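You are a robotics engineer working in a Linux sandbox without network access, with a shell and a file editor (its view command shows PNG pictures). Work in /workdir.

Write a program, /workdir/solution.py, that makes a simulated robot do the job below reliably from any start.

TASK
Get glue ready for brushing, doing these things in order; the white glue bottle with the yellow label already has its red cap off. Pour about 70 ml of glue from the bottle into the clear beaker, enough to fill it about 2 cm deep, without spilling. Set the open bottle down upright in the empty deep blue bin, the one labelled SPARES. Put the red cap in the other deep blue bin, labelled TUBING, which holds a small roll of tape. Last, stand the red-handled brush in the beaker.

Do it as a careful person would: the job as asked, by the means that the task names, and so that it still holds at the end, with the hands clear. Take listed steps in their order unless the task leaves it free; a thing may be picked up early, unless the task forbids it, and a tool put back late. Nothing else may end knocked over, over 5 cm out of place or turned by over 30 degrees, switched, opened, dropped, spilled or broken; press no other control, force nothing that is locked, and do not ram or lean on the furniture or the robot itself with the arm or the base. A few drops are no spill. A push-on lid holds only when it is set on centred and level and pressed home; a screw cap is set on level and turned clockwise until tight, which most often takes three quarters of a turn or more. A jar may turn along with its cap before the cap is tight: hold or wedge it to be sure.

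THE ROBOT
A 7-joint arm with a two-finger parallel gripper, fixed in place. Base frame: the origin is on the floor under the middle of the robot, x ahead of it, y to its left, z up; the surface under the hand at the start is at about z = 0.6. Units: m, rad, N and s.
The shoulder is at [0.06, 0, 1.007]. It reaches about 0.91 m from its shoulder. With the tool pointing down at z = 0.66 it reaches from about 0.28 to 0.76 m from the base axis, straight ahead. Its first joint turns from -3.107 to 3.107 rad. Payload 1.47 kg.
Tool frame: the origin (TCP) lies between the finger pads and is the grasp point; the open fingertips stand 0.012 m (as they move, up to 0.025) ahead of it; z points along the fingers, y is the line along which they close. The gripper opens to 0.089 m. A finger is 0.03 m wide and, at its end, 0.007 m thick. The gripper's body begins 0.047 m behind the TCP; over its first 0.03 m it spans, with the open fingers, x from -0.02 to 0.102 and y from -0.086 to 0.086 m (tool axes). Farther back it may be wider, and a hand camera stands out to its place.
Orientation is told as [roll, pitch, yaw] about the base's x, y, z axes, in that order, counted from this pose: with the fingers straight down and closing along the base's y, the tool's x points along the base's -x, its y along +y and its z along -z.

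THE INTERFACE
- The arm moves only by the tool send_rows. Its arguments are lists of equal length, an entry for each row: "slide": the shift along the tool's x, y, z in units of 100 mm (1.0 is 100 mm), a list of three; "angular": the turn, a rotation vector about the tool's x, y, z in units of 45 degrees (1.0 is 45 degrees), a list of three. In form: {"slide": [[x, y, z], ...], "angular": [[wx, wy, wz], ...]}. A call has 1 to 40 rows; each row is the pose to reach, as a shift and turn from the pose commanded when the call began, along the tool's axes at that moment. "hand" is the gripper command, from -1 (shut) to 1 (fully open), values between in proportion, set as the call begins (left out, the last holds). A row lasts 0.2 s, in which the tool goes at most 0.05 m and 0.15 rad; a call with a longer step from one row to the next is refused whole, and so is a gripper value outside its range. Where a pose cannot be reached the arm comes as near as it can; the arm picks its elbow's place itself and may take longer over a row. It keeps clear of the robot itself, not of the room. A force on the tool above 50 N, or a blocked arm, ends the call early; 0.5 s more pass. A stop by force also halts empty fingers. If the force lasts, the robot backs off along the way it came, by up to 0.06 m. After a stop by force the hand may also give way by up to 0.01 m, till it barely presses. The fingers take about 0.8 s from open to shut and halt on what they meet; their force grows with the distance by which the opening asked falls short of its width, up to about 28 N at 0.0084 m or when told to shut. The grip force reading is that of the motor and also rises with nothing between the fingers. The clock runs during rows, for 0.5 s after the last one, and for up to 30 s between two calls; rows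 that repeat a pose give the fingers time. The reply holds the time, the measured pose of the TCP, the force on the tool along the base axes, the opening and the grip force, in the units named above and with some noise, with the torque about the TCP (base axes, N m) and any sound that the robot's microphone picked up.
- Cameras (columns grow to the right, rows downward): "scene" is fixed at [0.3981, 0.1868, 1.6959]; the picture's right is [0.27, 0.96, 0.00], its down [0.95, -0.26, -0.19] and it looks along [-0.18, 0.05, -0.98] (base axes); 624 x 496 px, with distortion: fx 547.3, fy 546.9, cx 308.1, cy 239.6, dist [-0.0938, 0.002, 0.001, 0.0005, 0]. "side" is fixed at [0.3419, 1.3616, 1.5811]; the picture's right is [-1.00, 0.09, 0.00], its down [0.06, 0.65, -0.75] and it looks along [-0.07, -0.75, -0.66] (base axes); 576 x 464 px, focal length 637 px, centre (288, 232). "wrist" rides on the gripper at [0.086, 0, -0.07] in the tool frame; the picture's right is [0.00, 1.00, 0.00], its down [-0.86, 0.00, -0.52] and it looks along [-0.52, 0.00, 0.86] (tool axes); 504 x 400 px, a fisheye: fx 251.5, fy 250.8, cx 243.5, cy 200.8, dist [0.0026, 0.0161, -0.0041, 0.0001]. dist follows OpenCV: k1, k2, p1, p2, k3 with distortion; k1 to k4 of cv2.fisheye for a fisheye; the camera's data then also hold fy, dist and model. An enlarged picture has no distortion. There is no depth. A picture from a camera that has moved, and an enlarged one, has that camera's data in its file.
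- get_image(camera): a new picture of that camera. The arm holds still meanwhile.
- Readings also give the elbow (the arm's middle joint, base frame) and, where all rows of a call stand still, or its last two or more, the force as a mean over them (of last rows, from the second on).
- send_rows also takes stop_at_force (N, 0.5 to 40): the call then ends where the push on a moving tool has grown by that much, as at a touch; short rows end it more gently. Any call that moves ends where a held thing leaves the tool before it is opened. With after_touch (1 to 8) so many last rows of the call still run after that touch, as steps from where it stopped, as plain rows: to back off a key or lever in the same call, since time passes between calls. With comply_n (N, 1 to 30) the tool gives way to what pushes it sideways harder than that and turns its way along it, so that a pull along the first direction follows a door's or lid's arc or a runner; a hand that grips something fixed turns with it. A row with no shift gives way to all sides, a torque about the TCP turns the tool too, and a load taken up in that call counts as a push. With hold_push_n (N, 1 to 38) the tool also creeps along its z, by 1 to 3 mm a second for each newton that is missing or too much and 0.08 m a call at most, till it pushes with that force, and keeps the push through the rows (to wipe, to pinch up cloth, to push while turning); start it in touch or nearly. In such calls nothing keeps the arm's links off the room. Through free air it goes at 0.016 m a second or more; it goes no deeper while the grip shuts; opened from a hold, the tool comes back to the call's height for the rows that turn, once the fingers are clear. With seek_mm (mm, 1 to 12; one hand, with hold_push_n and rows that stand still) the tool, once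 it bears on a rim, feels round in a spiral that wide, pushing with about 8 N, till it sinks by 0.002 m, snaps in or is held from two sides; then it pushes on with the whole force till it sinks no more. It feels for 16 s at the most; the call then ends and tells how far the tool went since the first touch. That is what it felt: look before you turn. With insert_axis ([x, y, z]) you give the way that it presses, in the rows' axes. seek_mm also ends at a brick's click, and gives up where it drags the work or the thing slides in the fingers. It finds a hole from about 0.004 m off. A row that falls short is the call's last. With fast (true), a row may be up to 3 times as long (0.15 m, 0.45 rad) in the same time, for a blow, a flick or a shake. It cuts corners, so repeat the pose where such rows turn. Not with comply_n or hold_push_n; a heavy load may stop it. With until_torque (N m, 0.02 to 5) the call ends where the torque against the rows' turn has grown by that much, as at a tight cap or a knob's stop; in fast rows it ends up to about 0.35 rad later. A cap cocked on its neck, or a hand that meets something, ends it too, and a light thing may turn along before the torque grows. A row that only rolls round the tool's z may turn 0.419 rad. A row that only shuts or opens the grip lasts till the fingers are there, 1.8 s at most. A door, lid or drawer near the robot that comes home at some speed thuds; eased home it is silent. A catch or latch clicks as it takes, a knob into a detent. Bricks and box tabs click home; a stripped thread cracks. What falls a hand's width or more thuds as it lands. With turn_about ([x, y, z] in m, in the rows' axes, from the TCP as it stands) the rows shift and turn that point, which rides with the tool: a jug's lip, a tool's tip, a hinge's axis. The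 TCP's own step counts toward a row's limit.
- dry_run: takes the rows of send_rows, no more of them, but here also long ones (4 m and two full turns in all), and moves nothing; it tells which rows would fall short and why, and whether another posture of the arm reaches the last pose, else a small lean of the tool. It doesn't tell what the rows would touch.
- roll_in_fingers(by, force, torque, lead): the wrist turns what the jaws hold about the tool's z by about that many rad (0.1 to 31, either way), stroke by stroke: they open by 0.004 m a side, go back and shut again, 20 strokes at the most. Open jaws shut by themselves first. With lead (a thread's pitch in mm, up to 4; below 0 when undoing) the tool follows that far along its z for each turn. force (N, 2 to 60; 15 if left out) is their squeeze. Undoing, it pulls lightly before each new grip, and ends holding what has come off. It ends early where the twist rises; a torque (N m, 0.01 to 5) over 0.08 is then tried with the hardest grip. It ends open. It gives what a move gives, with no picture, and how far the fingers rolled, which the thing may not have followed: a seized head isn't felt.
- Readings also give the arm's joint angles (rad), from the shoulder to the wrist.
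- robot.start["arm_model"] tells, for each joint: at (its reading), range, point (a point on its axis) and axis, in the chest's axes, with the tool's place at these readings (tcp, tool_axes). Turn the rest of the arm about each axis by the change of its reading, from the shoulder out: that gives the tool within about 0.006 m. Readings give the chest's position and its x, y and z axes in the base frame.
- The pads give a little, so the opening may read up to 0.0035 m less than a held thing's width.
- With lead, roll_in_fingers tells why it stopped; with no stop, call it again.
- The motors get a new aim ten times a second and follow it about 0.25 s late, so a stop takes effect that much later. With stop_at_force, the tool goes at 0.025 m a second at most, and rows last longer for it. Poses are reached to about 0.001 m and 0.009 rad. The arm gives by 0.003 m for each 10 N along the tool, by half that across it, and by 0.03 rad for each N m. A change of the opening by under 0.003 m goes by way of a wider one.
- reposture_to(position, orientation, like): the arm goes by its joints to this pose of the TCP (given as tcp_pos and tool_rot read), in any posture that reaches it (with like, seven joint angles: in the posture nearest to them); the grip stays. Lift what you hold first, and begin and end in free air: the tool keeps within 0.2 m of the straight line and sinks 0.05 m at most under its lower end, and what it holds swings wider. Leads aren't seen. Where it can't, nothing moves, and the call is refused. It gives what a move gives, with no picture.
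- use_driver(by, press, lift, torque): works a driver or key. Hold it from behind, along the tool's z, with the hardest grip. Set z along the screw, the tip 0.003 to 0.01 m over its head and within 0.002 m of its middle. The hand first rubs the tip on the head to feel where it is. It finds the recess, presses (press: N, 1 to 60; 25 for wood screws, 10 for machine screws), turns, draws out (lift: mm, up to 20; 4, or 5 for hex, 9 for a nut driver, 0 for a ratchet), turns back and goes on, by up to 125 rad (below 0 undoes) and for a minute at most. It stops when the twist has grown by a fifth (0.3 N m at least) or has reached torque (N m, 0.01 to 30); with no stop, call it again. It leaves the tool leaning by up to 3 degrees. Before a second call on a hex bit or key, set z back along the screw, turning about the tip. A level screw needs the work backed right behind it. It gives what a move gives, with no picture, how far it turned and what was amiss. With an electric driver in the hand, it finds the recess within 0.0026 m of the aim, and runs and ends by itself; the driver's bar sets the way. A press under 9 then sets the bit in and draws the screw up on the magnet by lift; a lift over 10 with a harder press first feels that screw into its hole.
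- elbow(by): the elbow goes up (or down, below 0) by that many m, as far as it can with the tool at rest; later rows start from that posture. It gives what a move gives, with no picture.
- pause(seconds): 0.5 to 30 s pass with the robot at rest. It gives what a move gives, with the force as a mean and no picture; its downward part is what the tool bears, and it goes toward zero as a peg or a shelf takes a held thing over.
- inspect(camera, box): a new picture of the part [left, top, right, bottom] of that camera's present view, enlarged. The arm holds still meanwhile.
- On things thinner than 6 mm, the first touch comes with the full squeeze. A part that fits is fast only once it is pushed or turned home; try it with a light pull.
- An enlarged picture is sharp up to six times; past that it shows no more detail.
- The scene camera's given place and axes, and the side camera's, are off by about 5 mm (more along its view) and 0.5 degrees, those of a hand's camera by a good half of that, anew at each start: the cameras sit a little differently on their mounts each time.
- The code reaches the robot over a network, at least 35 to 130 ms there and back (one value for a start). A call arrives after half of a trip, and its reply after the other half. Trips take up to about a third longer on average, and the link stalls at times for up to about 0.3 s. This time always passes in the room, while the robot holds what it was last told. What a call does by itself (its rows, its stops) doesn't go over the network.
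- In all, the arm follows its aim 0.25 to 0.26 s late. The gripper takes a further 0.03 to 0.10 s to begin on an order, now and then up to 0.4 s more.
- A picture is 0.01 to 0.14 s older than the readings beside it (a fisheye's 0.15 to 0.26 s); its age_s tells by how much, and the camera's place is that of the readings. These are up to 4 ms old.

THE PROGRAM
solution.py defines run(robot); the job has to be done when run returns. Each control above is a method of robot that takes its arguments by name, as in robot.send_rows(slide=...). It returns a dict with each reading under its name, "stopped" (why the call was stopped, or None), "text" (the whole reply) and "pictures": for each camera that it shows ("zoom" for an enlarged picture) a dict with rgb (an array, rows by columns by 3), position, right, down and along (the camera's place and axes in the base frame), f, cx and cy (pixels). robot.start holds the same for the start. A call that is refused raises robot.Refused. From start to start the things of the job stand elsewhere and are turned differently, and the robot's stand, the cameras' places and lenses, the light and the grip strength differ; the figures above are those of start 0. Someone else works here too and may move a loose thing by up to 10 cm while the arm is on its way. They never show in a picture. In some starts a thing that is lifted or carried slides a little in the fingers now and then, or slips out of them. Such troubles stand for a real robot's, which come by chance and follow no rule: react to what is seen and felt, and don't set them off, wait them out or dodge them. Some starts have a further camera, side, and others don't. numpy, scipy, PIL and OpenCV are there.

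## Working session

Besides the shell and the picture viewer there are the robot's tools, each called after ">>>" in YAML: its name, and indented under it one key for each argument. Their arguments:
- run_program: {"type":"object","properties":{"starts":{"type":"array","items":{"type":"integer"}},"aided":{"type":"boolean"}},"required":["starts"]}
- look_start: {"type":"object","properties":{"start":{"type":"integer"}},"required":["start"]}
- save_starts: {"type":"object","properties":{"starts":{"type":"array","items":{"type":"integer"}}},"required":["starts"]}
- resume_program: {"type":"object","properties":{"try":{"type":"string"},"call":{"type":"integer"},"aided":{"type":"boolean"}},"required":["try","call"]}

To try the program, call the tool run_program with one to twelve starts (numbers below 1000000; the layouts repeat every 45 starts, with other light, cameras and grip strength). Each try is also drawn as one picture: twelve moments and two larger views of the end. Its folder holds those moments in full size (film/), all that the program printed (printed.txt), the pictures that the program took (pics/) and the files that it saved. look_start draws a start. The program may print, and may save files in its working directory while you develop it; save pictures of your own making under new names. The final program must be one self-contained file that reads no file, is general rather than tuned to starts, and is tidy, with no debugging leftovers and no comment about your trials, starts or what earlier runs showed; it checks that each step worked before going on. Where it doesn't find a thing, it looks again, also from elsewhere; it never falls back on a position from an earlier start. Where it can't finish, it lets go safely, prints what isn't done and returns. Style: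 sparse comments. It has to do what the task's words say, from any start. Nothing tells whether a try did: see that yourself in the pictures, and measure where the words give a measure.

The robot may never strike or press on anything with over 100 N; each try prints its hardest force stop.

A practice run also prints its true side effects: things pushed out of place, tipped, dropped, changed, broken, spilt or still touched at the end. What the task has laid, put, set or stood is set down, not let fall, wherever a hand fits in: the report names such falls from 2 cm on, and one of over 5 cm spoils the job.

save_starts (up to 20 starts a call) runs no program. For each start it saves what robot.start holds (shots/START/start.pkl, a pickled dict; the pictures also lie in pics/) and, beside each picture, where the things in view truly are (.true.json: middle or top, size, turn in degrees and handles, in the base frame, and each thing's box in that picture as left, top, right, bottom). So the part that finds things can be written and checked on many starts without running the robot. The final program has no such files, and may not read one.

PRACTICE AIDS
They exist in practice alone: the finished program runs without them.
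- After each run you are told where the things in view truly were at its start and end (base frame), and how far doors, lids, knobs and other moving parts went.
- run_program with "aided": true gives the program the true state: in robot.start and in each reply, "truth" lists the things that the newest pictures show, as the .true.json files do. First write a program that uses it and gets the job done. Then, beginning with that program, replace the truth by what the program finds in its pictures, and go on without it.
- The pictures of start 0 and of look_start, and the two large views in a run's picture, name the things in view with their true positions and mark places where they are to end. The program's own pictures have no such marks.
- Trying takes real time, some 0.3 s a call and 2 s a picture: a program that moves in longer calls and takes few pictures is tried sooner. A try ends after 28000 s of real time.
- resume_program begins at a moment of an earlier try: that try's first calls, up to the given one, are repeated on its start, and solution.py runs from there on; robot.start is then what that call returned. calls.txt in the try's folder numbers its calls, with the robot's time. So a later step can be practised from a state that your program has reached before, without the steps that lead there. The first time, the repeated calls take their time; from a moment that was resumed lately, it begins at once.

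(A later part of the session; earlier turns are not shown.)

```bash
cd /workdir; ls; ls src tmp exp runs; cat src/p1_core.py
```

```text
exp
pics
runs
shots
solution.py
src
start0
tmp
exp:
base.py
kin.py

runs:
004_start0
005_start24
006_start3

src:
p1_core.py
p2_see.py

tmp:
c1.py
c2.py
cam.py
lay.py
lib0.py
m.png
m1.png
m2.png
m3.png
m4.png
meas.py
mont.py
mp.py
o1.txt
o2.txt
r.png
rect.py
rect2.py
t_see.py
tables0.pkl
tables30.pkl
"""Pours glue into the beaker, puts bottle and cap in their bins and stands the brush in the glue."""
from dataclasses import dataclass
from functools import lru_cache
from itertools import product

import cv2
import numpy as np
from scipy.spatial.transform import Rotation

UP = np.array([0.0, 0.0, 1.0])
TABLE_Z = 0.6
TABLE_SIZE = (0.595, 0.62)
CLUTTER_Z = TABLE_Z + 0.135

# Fixed furniture in the table's frame (origin at its near right corner): x0, x1, y0, y1, top.
BENCH = (0.485, 1.5, 0.297, 1.5, 0.752)
RACK = (-0.6, 0.43, 0.665, 0.78, 0.93)
WALL = (-2.0, 2.0, -1.0, -0.205, 3.0)
TRAY = (0.39, 0.6, 0.23, 0.62, 0.68)

BOTTLE_R, BOTTLE_H, NECK_R = 0.026, 0.132, 0.011
BOTTLE_PROFILE = [(0.0, BOTTLE_R), (0.1, BOTTLE_R), (0.117, NECK_R), (BOTTLE_H, NECK_R)]
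BEAKER_R, BEAKER_H = 0.0355, 0.095
CAP_R, CAP_H = 0.014, 0.016
BIN_L, BIN_W, BIN_H, BIN_FRONT_H, BIN_WALL = 0.235, 0.15, 0.125, 0.06, 0.004
TAPE_R, TAPE_H = 0.031, 0.023

# The brush's x runs from its middle toward the bristles: x and half width.
BRUSH_OUTLINE = np.array([(-0.083, 0.002), (-0.078, 0.008), (-0.06, 0.0115), (-0.045, 0.0105),
                          (-0.03, 0.008), (-0.02, 0.0075), (-0.01, 0.012), (0.0, 0.0155),
                          (0.013, 0.018), (0.083, 0.0195)])
BRUSH_TIP, BRUSH_H = 0.083, 0.012

OPEN_GAP = 0.0886
FINGERS_DOWN = np.diag([-1.0, 1.0, -1.0])


class Failure(Exception):
    """A step that cannot be finished."""


def turn(axis, angle):
    return Rotation.from_rotvec(np.multiply.outer(angle, axis)).as_matrix()


def turn_z(angle):
    return turn(UP, angle)


def heading(angle):
    return np.stack([np.cos(angle), np.sin(angle), np.zeros_like(angle)], -1)


def wrap(angle):
    return (angle + np.pi) % (2 * np.pi) - np.pi


def rotation_vector(matrix):
    return Rotation.from_matrix(matrix).as_rotvec()


def frame(position, rotation=None):
    pose = np.eye(4)
    pose[:3, 3] = position
    if rotation is not None:
        pose[:3, :3] = rotation
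    return pose


def standing(place, z=TABLE_Z):
    return frame([place[0], place[1], z], turn_z(place[2]))


def raised(pose, height):
    return frame(UP * height) @ pose


def carry(pose, points):
    return points @ np.swapaxes(pose[..., :3, :3], -1, -2) + pose[..., None, :3, 3]


def tool_axes(azimuth, lean, camera_ahead=False):
    """Fingers leaning from straight down toward the azimuth."""
    return turn_z(azimuth) @ turn([0, -1, 0], lean) @ FINGERS_DOWN @ turn_z(np.pi * camera_ahead)


def circle(radius, z, count):
    return radius * heading(np.arange(count) * 2 * np.pi / count) + UP * z


def grid(*axes):
    return np.stack(np.meshgrid(*axes, indexing="ij"), -1).reshape(-1, len(axes))


def segment(a, b, step):
    return np.linspace(a, b, int(np.ceil(np.linalg.norm(np.subtract(b, a)) / step)) + 1)


def spheres(points, radius):
    points = np.atleast_2d(points)
    return np.column_stack([points, np.broadcast_to(radius, len(points))])


def fingertip_z(gap):
    return 0.012 + 0.055 * (np.cos(np.arcsin((gap / 2 - 0.0088) / 0.055)) - 0.7644)


@lru_cache(maxsize=None)
def hand_parts(gap):
    """Convex parts of the hand in the tool frame, each as two facing quadrilaterals."""
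    def slab(profile, half_x, side):
        return np.array([[(s * half_x, side * y, z) for y, z in profile] for s in (-1, 1)])

    def block(profile, half_y):
        return np.array([[(x, s * half_y, z) for x, z in profile] for s in (-1, 1)])

    def section(half_x, half_y, z):
        return [(half_x, half_y, z), (-half_x, half_y, z), (-half_x, -half_y, z), (half_x, -half_y, z)]

    inner, tip = gap / 2, fingertip_z(gap)
    swing = 0.7008 - np.arcsin((inner - 0.0088) / 0.055)
    pivot = np.array([0.035, -0.0907])
    knuckle = pivot + turn_z(swing)[:2, :2] @ [0.0505, 0.0215]
    joint = (inner + 0.031, tip - 0.057)
    parts = []
    for side in (-1, 1):
        pad = [(inner, tip), (inner + 0.008, tip), (inner + 0.017, tip - 0.04), (inner, tip - 0.04)]
        link = [(inner + 0.017, tip - 0.037), joint, knuckle, (0.02, -0.075)]
        parts += [slab(pad, 0.015, side), slab(link, 0.009, side)]
    parts.append(np.array([section(0.02, 0.05, -0.047), section(0.037, 0.046, -0.15)]))
    parts.append(block([(-0.058, -0.08), (-0.03, -0.08), (-0.03, -0.122), (-0.058, -0.122)], 0.015))
    parts.append(block([(0.07, -0.086), (0.094, -0.062), (0.107, -0.084), (0.082, -0.101)], 0.014))
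    return parts


@lru_cache(maxsize=None)
def hand_spheres(gap):
    edges = []
    for near, far in hand_parts(gap):
        for k in range(4):
            for a, b in (near[k], near[k - 1]), (far[k], far[k - 1]), (near[k], far[k]):
                edges.append(segment(a, b, 0.013))
    edges = np.unique(np.vstack(edges).round(4), axis=0)
    return np.vstack([spheres(edges, 0.0),
                      spheres(grid([0.0], [-0.03, -0.01, 0.01, 0.03], [-0.067, -0.09]), 0.02),
                      spheres(grid([0.0], [0.0], np.arange(-0.255, -0.12, 0.025)), 0.04),
                      spheres(segment((0.035, 0, -0.125), (0.08, 0, -0.09), 0.01), 0.006),
                      spheres((0.0, 0.045, -0.165), 0.012), spheres((0.0, -0.045, -0.165), 0.012)])


def bottle_spheres():
    heights = np.array([0.0, 0.02, 0.04, 0.06, 0.08, 0.1, 0.117, BOTTLE_H])
    radii = np.interp(heights, *zip(*BOTTLE_PROFILE))
    return spheres(np.vstack([circle(r, z, 12) for r, z in zip(radii, heights)]), 0.0)


def brush_half_width(x):
    return np.interp(x, *BRUSH_OUTLINE.T)


def brush_spheres():
    points = grid(np.linspace(-BRUSH_TIP, BRUSH_TIP, 18), [-1.0, 1.0], [0.001, BRUSH_H - 0.001])
    points[:, 1] *= brush_half_width(points[:, 0])
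    return spheres(points, 0.0)


SHAPES = {"bottle": bottle_spheres(), "brush": brush_spheres(),
          "cap": spheres(np.vstack([circle(CAP_R, z, 8) for z in (0.0, CAP_H)]), 0.0)}


class Arm:
    """Kinematics for whole batches of postures."""

    def __init__(self, start):
        model = start["arm_model"]
        chest = frame(start["chest position"], np.transpose(start["chest axes"]))
        self.reference = np.array(model["at"])
        self.low, self.high = np.transpose(model["range"])
        self.points = carry(chest, np.array(model["point"]))
        axes = np.array(model["axis"]) @ chest[:3, :3].T
        self.axes = axes / np.linalg.norm(axes, axis=1, keepdims=True)
        self.cross = np.array([np.cross(np.eye(3), axis) for axis in self.axes])
        self.tool = chest @ frame(model["tcp"], Rotation.from_matrix(np.transpose(model["tool_axes"])).as_matrix())
        self.shoulder = self.points[0]

    def forward(self, q):
        """Tool poses, joint positions and joint axes."""
        change = np.atleast_2d(q) - self.reference
        count = len(change)
        sine, versine = np.sin(change)[..., None, None], 1 - np.cos(change)[..., None, None]
        link = np.tile(np.eye(4), (count, 1, 1))
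        points, axes = np.zeros((2, count, 7, 3))
        for j, cross in enumerate(self.cross):
            rotation = link[:, :3, :3]
            points[:, j] = rotation @ self.points[j] + link[:, :3, 3]
            axes[:, j] = rotation @ self.axes[j]
            link[:, :3, :3] = rotation @ (np.eye(3) + sine[:, j] * cross + versine[:, j] * (cross @ cross))
            link[:, :3, 3] = points[:, j] - link[:, :3, :3] @ self.points[j]
        return link @ self.tool, points, axes

    def solve(self, poses, q, steps):
        """Least joint motion from q to the poses, as the controller goes; also the error left."""
        q = np.array(q, ndmin=2)
        for _ in range(steps):
            tool, points, axes = self.forward(q)
            twist = rotation_vector(poses[..., :3, :3] @ np.swapaxes(tool[:, :3, :3], 1, 2))
            error = np.hstack([poses[..., :3, 3] - tool[:, :3, 3], 0.3 * twist])
            columns = np.concatenate([np.cross(axes, tool[:, None, :3, 3] - points), 0.3 * axes], 2)
            gram = np.swapaxes(columns, 1, 2) @ columns + 2e-5 * np.eye(6)
            step = (columns @ np.linalg.solve(gram, error[..., None]))[..., 0]
            q += step / np.maximum(1.0, np.abs(step).max(1, keepdims=True) / 0.4)
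        return q, np.linalg.norm(error, axis=1)

    def postures(self, poses):
        """Elbow-up postures for each pose, with the index of the pose that each one reaches."""
        options = grid(np.arange(len(poses)), [-0.7, 0.0, 0.7], [-1.0, 1.0])
        index, swivel, flip = options[:, 0].astype(int), options[:, 1], options[:, 2]
        poses = poses[index]
        wrist = poses[:, :3, 3] - 0.247 * poses[:, :3, 2] - self.shoulder
        reach = np.clip(np.linalg.norm(wrist, axis=1) - 0.04, 0.25, 0.62)
        bend = 2 * np.arccos(reach / 0.65)
        q = np.zeros((len(poses), 7))
        q[:, 0] = np.arctan2(wrist[:, 1], wrist[:, 0]) - 0.7 * swivel
        q[:, 1] = np.arccos(wrist[:, 2] / np.linalg.norm(wrist, axis=1)) - 0.55 * bend - 0.18
        q[:, 2], q[:, 3] = swivel, bend + 0.4
        tool, _, axes = self.forward(q)
        forearm = np.stack([np.cross(axes[:, 5], axes[:, 4]), axes[:, 5], axes[:, 4]], -1)
        needed = np.swapaxes(forearm, 1, 2) @ poses[:, :3, :3] @ np.swapaxes(tool[:, :3, :3], 1, 2) @ forearm
        q[:, 4] = np.arctan2(flip * needed[:, 1, 2], flip * needed[:, 0, 2])
        q[:, 5] = flip * np.arccos(np.clip(needed[:, 2, 2], -1, 1))
        q[:, 6] = np.arctan2(flip * needed[:, 2, 1], -flip * needed[:, 2, 0])
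        q, error = self.solve(poses, q, 14)
        q = wrap(q)
        good = (error < 5e-4) & (self.slack(q) > 0)
        return q[good], index[good]

    def slack(self, q):
        """Angle left to joint ends, to a stretched elbow and to the arm folding onto itself."""
        low = np.maximum(self.low + 0.08, [-3.0, -0.9, -1.7, 0.6, -3.0, -1.5, -3.0])
        high = np.minimum(self.high - 0.08, [3.0, 1.9, 1.7, 2.85, 3.0, 2.2, 3.0])
        return np.minimum(q - low, high - q).min(-1)

    def links(self, q):
        """Spheres round the upper arm (the first three), the forearm and the wrist."""
        _, points, axes = self.forward(q)
        shoulder, elbow, wrist = points[:, 1], points[:, 3], points[:, 5]
        centres = [(shoulder + elbow) / 2, elbow - 0.04 * axes[:, 3], elbow + 0.04 * axes[:, 3]]
        centres += [wrist - back * axes[:, 4] for back in (0.28, 0.21, 0.14, 0.07)]
        centres += [wrist + side * axes[:, 5] for side in (-0.04, 0.0, 0.04)]
        radii = [0.085, 0.075, 0.075, 0.065, 0.07, 0.075, 0.07, 0.052, 0.055, 0.052]
        return np.stack(centres, 1), np.array(radii)
```

```bash
cd /workdir; cat src/p2_see.py; cat tmp/t_see.py; cat tmp/lay.py; cat tmp/cam.py
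```

```text
def ramp(value, zero, one):
    return np.clip((value - zero) / (one - zero), 0, 1)


def colour_cast(picture):
    red, green, blue = np.log(picture["rgb"].reshape(-1, 3) + 8.0).T
    neutral = (np.abs(red - green) < 0.25) & (np.abs(blue - green) < 0.25) & (green > 4.2)
    return np.median((red - green)[neutral]), np.median((blue - green)[neutral])


class View:
    """A picture as colour layers that are sampled at points in space; hidden points give NaN."""

    def __init__(self, picture, cast, shift=0.0, error=0.001):
        self.position = np.asarray(picture["position"]) + shift
        self.axes = np.array([picture[key] for key in ("right", "down", "along")])
        self.focal = np.array([picture["f"], picture.get("fy", picture["f"])])
        self.centre = np.array([picture["cx"], picture["cy"]])
        self.dist = picture.get("dist")
        self.fisheye = picture.get("model") == "fisheye"
        self.error = error
        log = np.log(cv2.GaussianBlur(picture["rgb"].astype(np.float32), (0, 0), 0.6) + 8)
        grey = log.mean(2)
        warm = log[..., 0] - log[..., 1] - cast[0]
        cool = log[..., 2] - log[..., 1] - cast[1]
        blue = ramp(-warm, 0.03, 0.1) * ramp(cool, 0.12, 0.24) * ramp(cool + 1.2 * warm, 0.36, 0.26)
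        layers = {"grey": grey, "blue": blue,
                  "rim": grey - 0.5 * (1 - blue) * np.maximum(grey - 3.8, 0) * 2,
                  "red": ramp(warm, 0.25, 0.6) * ramp(cool - 0.15 * warm, 0.12, 0.04) * ramp(cool, -0.4, -0.3),
                  "yellow": ramp(-cool, 0.25, 0.5) * ramp(warm, 0.4, 0.3),
                  "wood": ramp(-cool, 0.06, 0.14) * ramp(warm, 0.35, 0.25)}
        self.layers = {name: layer.astype(np.float32) for name, layer in layers.items()}
        self.size = np.array(grey.shape[::-1])
        if self.fisheye:
            rows, columns = np.indices(grey.shape)
            self._blank(np.hypot(columns - self.centre[0], rows - self.centre[1]) > 1.05 * self.focal[0])

    def _blank(self, mask):
        for layer in self.layers.values():
            layer[mask] = np.nan

    def hide(self, solids):
        """Blanks what lies behind convex solids, each given by its corner points."""
        mask = np.zeros(self.size[::-1], np.uint8)
        for corners in solids:
            ahead = corners[(corners - self.position) @ self.axes[2] > 0.005]
            if len(ahead) > 2:
                pixels = np.clip(self.project(ahead), -5000, 5000).round().astype(np.int32)
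                cv2.fillConvexPoly(mask, cv2.convexHull(pixels), 1)
        self._blank(cv2.dilate(mask, np.ones((9, 9), np.uint8)) > 0)

    def project(self, points):
        local = (points - self.position) @ self.axes.T
        depth = local[..., 2]
        off_axis = np.hypot(local[..., 0], local[..., 1]) + 1e-9
        if self.fisheye:
            angle = np.arctan2(off_axis, depth)
            radius = angle * np.polyval([*self.dist[::-1], 1.0], angle * angle)
        else:
            radius = off_axis / np.maximum(depth, 1e-3)
            if self.dist is not None:
                radius = radius * np.polyval([self.dist[1], self.dist[0], 1.0], np.minimum(radius * radius, 1.5))
        return local[..., :2] * (radius / off_axis)[..., None] * self.focal + self.centre

    def sample(self, layer, points):
        pixels = self.project(points).reshape(-1, 2).astype(np.float32)
        rows = np.resize(pixels, (len(pixels) // 1024 + 1, 1024, 2))
        values = cv2.remap(self.layers[layer], rows, None, cv2.INTER_LINEAR, borderValue=np.nan)
        return values.ravel()[:len(pixels)].reshape(points.shape[:-1])

    def pixel_size(self, point):
        return np.linalg.norm(point - self.position) / self.focal[0]


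def at(places, points):
    """Points of a thing's own frame at each of the places (x, y, yaw) on the table."""
    x, y, yaw = places.T[..., None]
    cos, sin = np.cos(yaw), np.sin(yaw)
    return np.stack([x + cos * points[:, 0] - sin * points[:, 1], y + sin * points[:, 0] + cos * points[:, 1],
                     TABLE_Z + points[:, 2] + 0 * x], -1)


def seen_mean(values, least=0.6):
    """Mean over the visible probes; it fades where fewer than the share `least` are visible."""
    visible = np.isfinite(values).sum(-1)
    return np.nansum(values, -1) / np.maximum(visible, least * values.shape[-1])


def line_contrast(view, layer, points, across):
    """How much brighter lines are than their two sides, and than the brighter of them."""
    middle, left, right = (view.sample(layer, points + side * across) for side in (0, -1, 1))
    return middle - (left + right) / 2, np.abs(left - right) / 2


def ring_score(view, places, radius, z, half_width, sign, full, count=32):
    spread = max(half_width, 1.7 * view.pixel_size(at(places, UP[None] * z).mean((0, 1))))
    peak, step = line_contrast(view, "grey", at(places, circle(radius, z, count)), at(places, circle(spread, 0, count))
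                               - at(places, np.zeros((1, 3))))
    return seen_mean(np.tanh(np.maximum(sign * peak - 0.7 * step, -0.2 * full) / full))


def climb(score, place, steps, rounds=4):
    """Best place near the given one, on ever finer grids."""
    offsets = grid(*[step * np.arange(-2, 3) if step else [0.0] for step in steps])
    for shrink in 0.5 ** np.arange(rounds):
        places = place + shrink * offsets
        scores = score(places)
        top = scores >= scores.max() - 1e-3
        place = places[top].mean(0)
    return place, float(scores.max())


def best_of(score, places, count=1, apart=0.03):
    """The highest scoring places that lie apart from each other."""
    scores = np.concatenate([score(part) for part in np.array_split(places, len(places) // 4000 + 1)])
    found = []
    while len(found) < count and np.isfinite(scores).any():
        found.append(places[np.nanargmax(scores)])
        scores[np.linalg.norm(places[:, :2] - found[-1][:2], axis=1) < apart] = np.nan
    return found


def coloured(view, layer, places, z):
    return places[view.sample(layer, at(places, UP[None] * z))[:, 0] > 0.4]


def turned(places, step):
    yaws = np.radians(np.arange(0, 360, step))
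    return np.column_stack([np.repeat(places[:, :2], len(yaws), 0), np.tile(yaws, len(places))])


def find_cap(view, area):
    def score(places):
        inside = view.sample("red", at(places, np.vstack([circle(0.004, CAP_H / 2, 4), circle(0.009, CAP_H / 2, 12)])))
        outside = view.sample("red", at(places, circle(0.031, CAP_H / 2, 24)))
        return seen_mean(inside, 1.0) - 4 * seen_mean(outside) - np.isnan(outside).mean(-1)

    places = coloured(view, "red", area(0.004), CAP_H / 2)
    if not len(places):
        return None, 0.0
    place = best_of(score, places)[0]
    disc = grid(*[np.arange(-0.028, 0.0285, 0.001)] * 2, [CAP_H / 2])
    disc = disc[np.hypot(disc[:, 0], disc[:, 1]) < 0.028]
    for _ in range(2):
        weight = np.nan_to_num(view.sample("red", at(place[None], disc))[0])
        place = place + np.append(weight @ disc[:, :2] / max(weight.sum(), 1), 0)
    return place, float(score(place[None])[0])


def brush_probes():
    along = np.linspace(-0.076, 0.01, 16)

    def flanks(margin):
        return np.vstack([np.column_stack([along, side * (brush_half_width(along) + margin), 0.008 + 0 * along])
                          for side in (-1, 1)])

    inside = np.vstack([flanks(-0.003), grid(along, [0.0], [0.008]), grid([0.0105], [-0.01, -0.004, 0.004, 0.01], [0.01])])
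    outside = np.vstack([flanks(0.004), grid([-0.087], [-0.004, 0, 0.004], [0.007]),
                         grid([0.0165], [-0.012, -0.004, 0.004, 0.012], [0.011])])
    return inside, outside, grid([0.048, 0.062, 0.076], [-0.014, 0.0, 0.014], [0.008])


def find_brush(view, area):
    inside, outside, bristles = brush_probes()

    def score(places):
        red = seen_mean(view.sample("red", at(places, inside)), 0.8) - seen_mean(view.sample("red", at(places, outside)))
        return red + 0.2 * seen_mean(ramp(view.sample("grey", at(places, bristles)), 4.7, 4.3))

    places = coloured(view, "red", area(0.004), 0.008)
    if not len(places):
        return None, 0.0
    return climb(score, best_of(score, turned(places, 6))[0], (0.002, 0.002, 0.04))


def find_bottle(view, area):
    def facing(places):
        away = view.position[:2] - places[:, :2]
        return np.column_stack([places[:, :2], np.arctan2(away[:, 1], away[:, 0])])

    def band(heights):
        arc = BOTTLE_R * heading(np.linspace(-1.0, 1.0, 7))
        return np.vstack([arc + UP * z for z in heights])

    def label(places):
        places = facing(places)
        return (seen_mean(view.sample("yellow", at(places, band([0.03, 0.045, 0.06, 0.076]))), 0.5)
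                - seen_mean(view.sample("yellow", at(places, band([0.008, 0.097])))))

    def mouth(places):
        return ring_score(view, places, NECK_R - 0.001, BOTTLE_H, 0.0022, 1, 0.12, 24)

    rough = best_of(label, area(0.005))[0]
    near = rough + grid(*[np.arange(-0.02, 0.0205, 0.001)] * 2, [0.0])
    place, ring = climb(mouth, best_of(lambda places: mouth(places) + 0.5 * label(places), near)[0], (0.0005, 0.0005, 0), 2)
    return place, min(2 * ring, 1.5 * float(label(place[None])[0]), 1.0)


def find_beaker(view, area):
    def rim(places, count=48):
        return ring_score(view, places, BEAKER_R - 0.001, BEAKER_H - 0.001, 0.003, -1, 0.15, count)

    starts = best_of(lambda places: rim(places, 20), area(0.002), 8, 0.006)
    return max((climb(rim, start, (0.001, 0.001, 0), 3) for start in starts), key=lambda found: found[1])


def bin_outline(margin, step):
    """Points round a bin (its low front toward +x) at the height of the walls' tops, and the way across them."""
    x, y = BIN_L / 2 + margin, BIN_W / 2 + margin
    walls = [((-x + 0.008, y, BIN_H), (x - 0.003, y, BIN_H), (0, 1, 0)),
             ((-x + 0.008, -y, BIN_H), (x - 0.003, -y, BIN_H), (0, 1, 0)),
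             ((-x, 0.008 - y, BIN_H), (-x, y - 0.008, BIN_H), (1, 0, 0)),
             ((x, 0.015 - y, BIN_FRONT_H), (x, y - 0.015, BIN_FRONT_H), (1, 0, 0))]
    lines = [segment(a, b, step) for a, b, _ in walls]
    return np.vstack(lines), np.vstack([np.tile(wall[2], (len(line), 1)) for wall, line in zip(walls, lines)])


def find_bins(view, area):
    inner, outer = bin_outline(-0.008, 0.035)[0], bin_outline(0.009, 0.035)[0]
    tops, across = bin_outline(-0.0015, 0.01)

    def solid(places, outline):
        foot = outline * [1, 1, 0] + 0.004 * UP
        return np.fmin(view.sample("blue", at(places, outline)), view.sample("blue", at(places, foot)))

    def bulk(places):
        return seen_mean(solid(places, inner), 0.85) - 0.5 * seen_mean(solid(places, outer))

    def edges(places):
        points = at(places, tops)
        spread = max(0.003, 1.6 * view.pixel_size(points.mean((0, 1))))
        peak, step = line_contrast(view, "rim", points, spread * (at(places, across) - at(places, np.zeros((1, 3)))))
        return seen_mean(np.tanh(np.maximum(peak - 0.5 * step, 0) / 0.12) * view.sample("blue", points), 0.85)

    places = coloured(view, "blue", coloured(view, "blue", area(0.01), 0.004), 0.07)
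    found = []
    for rough in best_of(bulk, turned(places, 6), 3, 0.1) if len(places) else []:
        rough = climb(bulk, rough, (0.005, 0.005, 0.05), 2)[0]
        steps = np.arange(-0.012, 0.0125, 0.002)
        near = rough + grid(steps, steps, np.radians(np.add.outer([0, 180], np.arange(-6, 6.5, 1.5)).ravel()))
        place, score = climb(edges, best_of(edges, near)[0], (0.001, 0.001, 0.012), 3)
        found.append((place, min(2 * score, 1.3 * float(bulk(place[None])[0]), 1.0)))
    return sorted(found, key=lambda item: -item[1])[:2]


def find_tape(view, bin_place):
    """The roll's cardboard core, a pale ring on the blue floor of a bin."""
    def score(places):
        core, inside, outside = (view.sample("blue", at(places, circle(radius, TAPE_H, 24)))
                                 for radius in (0.018, 0.011, 0.026))
        return seen_mean(np.fmax(inside, outside) - core, 0.5)

    floor = grid(np.arange(-0.085, 0.086, 0.002), np.arange(-0.042, 0.043, 0.002), [0.0])
    places = at(bin_place[None], floor)[0] * [1, 1, 0]
    return climb(score, best_of(score, places)[0], (0.001, 0.001, 0), 1)


def find_table(views, shoulder, bins):
    """The near right corner and heading of the table, from its edges and those of the bench over it."""
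    length, width = TABLE_SIZE
    x, y, top = BENCH[0], BENCH[2], BENCH[4] - TABLE_Z
    sides = [((0, 0.01, 0), (0, width, 0), (1, 0, 0)), ((0.01, 0, 0), (length, 0, 0), (0, 1, 0)),
             ((length, 0.01, 0), (length, y - 0.04, 0), (-1, 0, 0)),
             ((x, y, top), (x, y + 0.3, top), (1, 0, 0)), ((x, y, top), (x + 0.2, y, top), (0, 1, 0))]
    lines = [segment(a, b, 0.04) for a, b, _ in sides]
    edge = np.vstack(lines)
    across = np.vstack([np.tile(side[2], (len(line), 1)) for side, line in zip(sides, lines)])
    bench = grid([x + 0.05, x + 0.15], [y + 0.03, y + 0.12, y + 0.25], [top])

    def score(places, spread):
        total = 0.0
        for view in views:
            inside, outside = (view.sample("grey", at(places, edge + side * spread * across)) for side in (1, -1))
            total = total + seen_mean(np.tanh(np.abs(inside - outside) / 0.2), 0.8)
            total = total + 0.3 * seen_mean(view.sample("wood", at(places, bench)))
        return total / len(views)

    middle = np.mean([place[:2] for place in bins], 0)
    bearing = np.arctan2(*(middle - shoulder[:2])[::-1])
    places = grid(np.arange(-0.3, -0.06, 0.01), np.arange(-0.58, -0.3, 0.01), bearing - np.radians(np.arange(5, 70, 2)))
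    places[:, :2] = middle + (turn_z(places[:, 2])[:, :2, :2] @ places[:, :2, None])[..., 0]
    starts = best_of(lambda part: score(part, 0.012), places, 6, 0.02)
    return max((climb(lambda part: score(part, 0.005), start, (0.005, 0.005, 0.015), 3) for start in starts),
               key=lambda found: found[1])


def wrist_shift(view, tool):
    """The hand camera's offset on its mount, in the tool's axes, from the outline of the open fingers."""
    y, tip = OPEN_GAP / 2, fingertip_z(OPEN_GAP)
    outline = [((-0.011, y, tip - 0.001), (0.011, y, tip - 0.001), (0, -1, 0)),
               ((-0.015, y, tip - 0.032), (-0.015, y, tip - 0.006), (0, -1, 0)),
               ((0.015, y + 0.007, tip - 0.012), (0.015, y + 0.007, tip - 0.004), (0, 1, 0)),
               ((0.0135, y + 0.002, tip - 0.002), (0.0135, y + 0.005, tip - 0.002), (0.7, 0, 0.7))]
    points = np.vstack([np.linspace(a, b, 8) * [1, side, 1] for a, b, _ in outline for side in (-1, 1)])
    outward = np.vstack([np.tile(out, (8, 1)) * [1, side, 1] for _, _, out in outline for side in (-1, 1)])

    def score(shifts):
        outside, inside = (view.sample("grey", carry(tool, points + side * 0.0006 * outward - shifts[:, None]))
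                           for side in (1, -1))
        return seen_mean(np.tanh(np.abs(outside - inside)))

    shifts = grid(*[np.arange(-0.008, 0.0085, 0.001)] * 3)
    shift, quality = climb(score, shifts[np.argmax(score(shifts))], [0.0005] * 3, 3)
    return shift if quality > 0.2 else np.zeros(3)

import sys,time;sys.path.insert(0,'tmp')
exec(open('src/p1_core.py').read()+open('src/p2_see.py').read())
from lay import truth
np.set_printoptions(precision=1,suppress=True,linewidth=200)
def tool_of(s): return frame(s['tcp_pos'],Rotation.from_euler('xyz',s['tool_rot']).as_matrix()@FINGERS_DOWN)
def ball(c,r): return c+r*np.vstack([circle(1,0,8),circle(.7,.7,8),circle(.7,-.7,8),UP,-UP])
def views(s,cal=True):
    arm=Arm(s);tool=tool_of(s);P=s['pictures']
    sc=View(P['scene'],colour_cast(P['scene']));c,r=arm.links(s['joint angles'])
    sc.hide([ball(a,b) for a,b in zip(c[0],r)]+[carry(tool,p.reshape(-1,3)) for p in hand_parts(OPEN_GAP)]+[np.vstack([ball(carry(tool,UP[None]*z)[0],0.04) for z in (-0.15,-0.25)])])
    w=View(P['wrist'],colour_cast(P['wrist']));sh=wrist_shift(w,tool)
    w=View(P['wrist'],colour_cast(P['wrist']),tool[:3,:3]@sh*cal);w.hide([carry(tool,p.reshape(-1,3)) for p in hand_parts(OPEN_GAP)[:-1]])
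    return arm,sc,w,sh
if __name__=='__main__':
  import pickle;tables={};S=[]
  for i in range(int(sys.argv[1]),int(sys.argv[2])):
    s,T=truth(i);t0=time.time();arm,sc,w,sh=views(s);S.append(sh)
    def around(step):
        g=grid(np.arange(-0.3,0.9,step),np.arange(-0.9,0.9,step),[0.]);d=np.hypot(*(g[:,:2]-arm.shoulder[:2]).T);return g[(d>0.25)&(d<0.85)]
    bins=find_bins(sc,around);o=f'{i:2d} sh{sh*1000} '
    def berr(b):
        t=min(T['tops'].values(),key=lambda t:np.hypot(*(np.array(t['top'][:2])-b[0][:2])))
        return '%s%4.0f %.2f'%((b[0][:2]-t['top'][:2])*1000,np.degrees(wrap(b[0][2]-np.radians(t['yaw']-90))),b[1])
    o+=' '.join(berr(b)+' t%.2f'%find_tape(sc,b[0])[1] for b in bins)
    tab,q=find_table([sc,w],arm.shoulder,[b[0] for b in bins]);tables[i]=tab
    capx=np.dot(np.array(T['glue bottle cap']['centre'][:2])-tab[:2],heading(tab[2])[:2])
    o+=' table %.1f %.2f capx %.0f y %.0f t%.1f'%(np.degrees(tab[2]),q,capx*1000,1000*np.dot(tab[:2],heading(tab[2]+np.pi/2)[:2]),time.time()-t0)
    print(o,flush=True)
  print(np.mean(S,0)*1000,np.std(S,0)*1000)
  pickle.dump(tables,open('tmp/tables%s.pkl'%sys.argv[1],'wb'))
import pickle,json,numpy as np
def truth(i):
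    s=pickle.load(open(f'/workdir/shots/{i}/start.pkl','rb'))
    T={}
    for c in s['pictures']:
        for t in json.load(open(f'/workdir/shots/{i}/pics/000_{c}.true.json'))['things']:
            if 'centre' in t: T[t['name']]=t
            elif 'top' in t: T.setdefault('tops',{})[tuple(t['top'])]=t
    return s,T
if __name__=='__main__':
  for i in range(60):
    s,T=truth(i)
    yaw=T['glue bottle cap']['yaw']+180
    a=np.radians(yaw);R=np.array([[np.cos(a),np.sin(a)],[-np.sin(a),np.cos(a)]])
    sh=np.array(s['arm_model']['point'][0][:2])
    def f(p): 
        q=R@(np.array(p[:2])-sh); return '(%.2f,%5.2f)'%tuple(q)
    o=f"{i:2d} y{yaw%360:3.0f} {'S' if 'side' in s['pictures'] else '-'} "
    for n in ['glue bottle','lab beaker','glue bottle cap','glue brush']:
        o+=n.split()[-1][:3]+(f(T[n]['centre']) if n in T else '?')+' '
    o+='%4d '%((T['glue brush']['yaw']-yaw+180)%360-180)
    for p,t in sorted(T.get('tops',{}).items(),key=lambda kv:(R@np.array(kv[0][:2]))[0]): o+=f(p)+'%4d '%((t['yaw']-yaw+180)%360-180)
    o+=' tcp'+f(s['tcp_pos'])+' z%.3f'%T['glue bottle']['foot_top_z'][0]+' '+str(T['glue bottle']['size'][0])+' '+str(sh)+str(s['chest position'][2])
    print(o)
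import numpy as np, cv2
def project(c,P):
    P=np.asarray(P,float); d=P-np.asarray(c['position'])
    x=d@np.asarray(c['right']);y=d@np.asarray(c['down']);z=d@np.asarray(c['along'])
    m=c.get('model');f=c['f'];fy=c.get('fy',f)
    if m=='fisheye':
        r=np.hypot(x,y)+1e-12;t=np.arctan2(r,z);k=c['dist'];t2=t*t
        s=t*(1+t2*(k[0]+t2*(k[1]+t2*(k[2]+t2*k[3]))))/r
        a,b=x*s,y*s
    else:
        a,b=x/z,y/z
        if 'dist' in c:
            k1,k2,p1,p2,k3=c['dist'];r2=a*a+b*b;s=1+r2*(k1+r2*(k2+r2*k3))
            a,b=a*s+2*p1*a*b+p2*(r2+2*a*a),b*s+p1*(r2+2*b*b)+2*p2*a*b
    return np.stack([f*a+c['cx'],fy*b+c['cy']],-1)
def rays(c,uv):
    uv=np.asarray(uv,float).reshape(-1,1,2);K=np.array([[c['f'],0,c['cx']],[0,c.get('fy',c['f']),c['cy']],[0,0,1]])
    if c.get('model')=='fisheye': n=cv2.fisheye.undistortPoints(uv,K,np.array(c['dist'],float))
    else: n=cv2.undistortPoints(uv,K,np.array(c.get('dist',[0]*5),float))
    n=n.reshape(-1,2);d=n[:,:1]*np.array(c['right'])+n[:,1:]*np.array(c['down'])+np.array(c['along'])
    return d/np.linalg.norm(d,axis=1,keepdims=True)
def onplane(c,uv,z):
    d=rays(c,uv);p=np.array(c['position']);return p+d*((z-p[2])/d[:,2])[:,None]
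def tri(obs):
    A=np.zeros((3,3));b=np.zeros(3)
    for c,uv in obs:
        d=rays(c,uv)[0];M=np.eye(3)-np.outer(d,d);A+=M;b+=M@np.array(c['position'])
    return np.linalg.solve(A,b)
```

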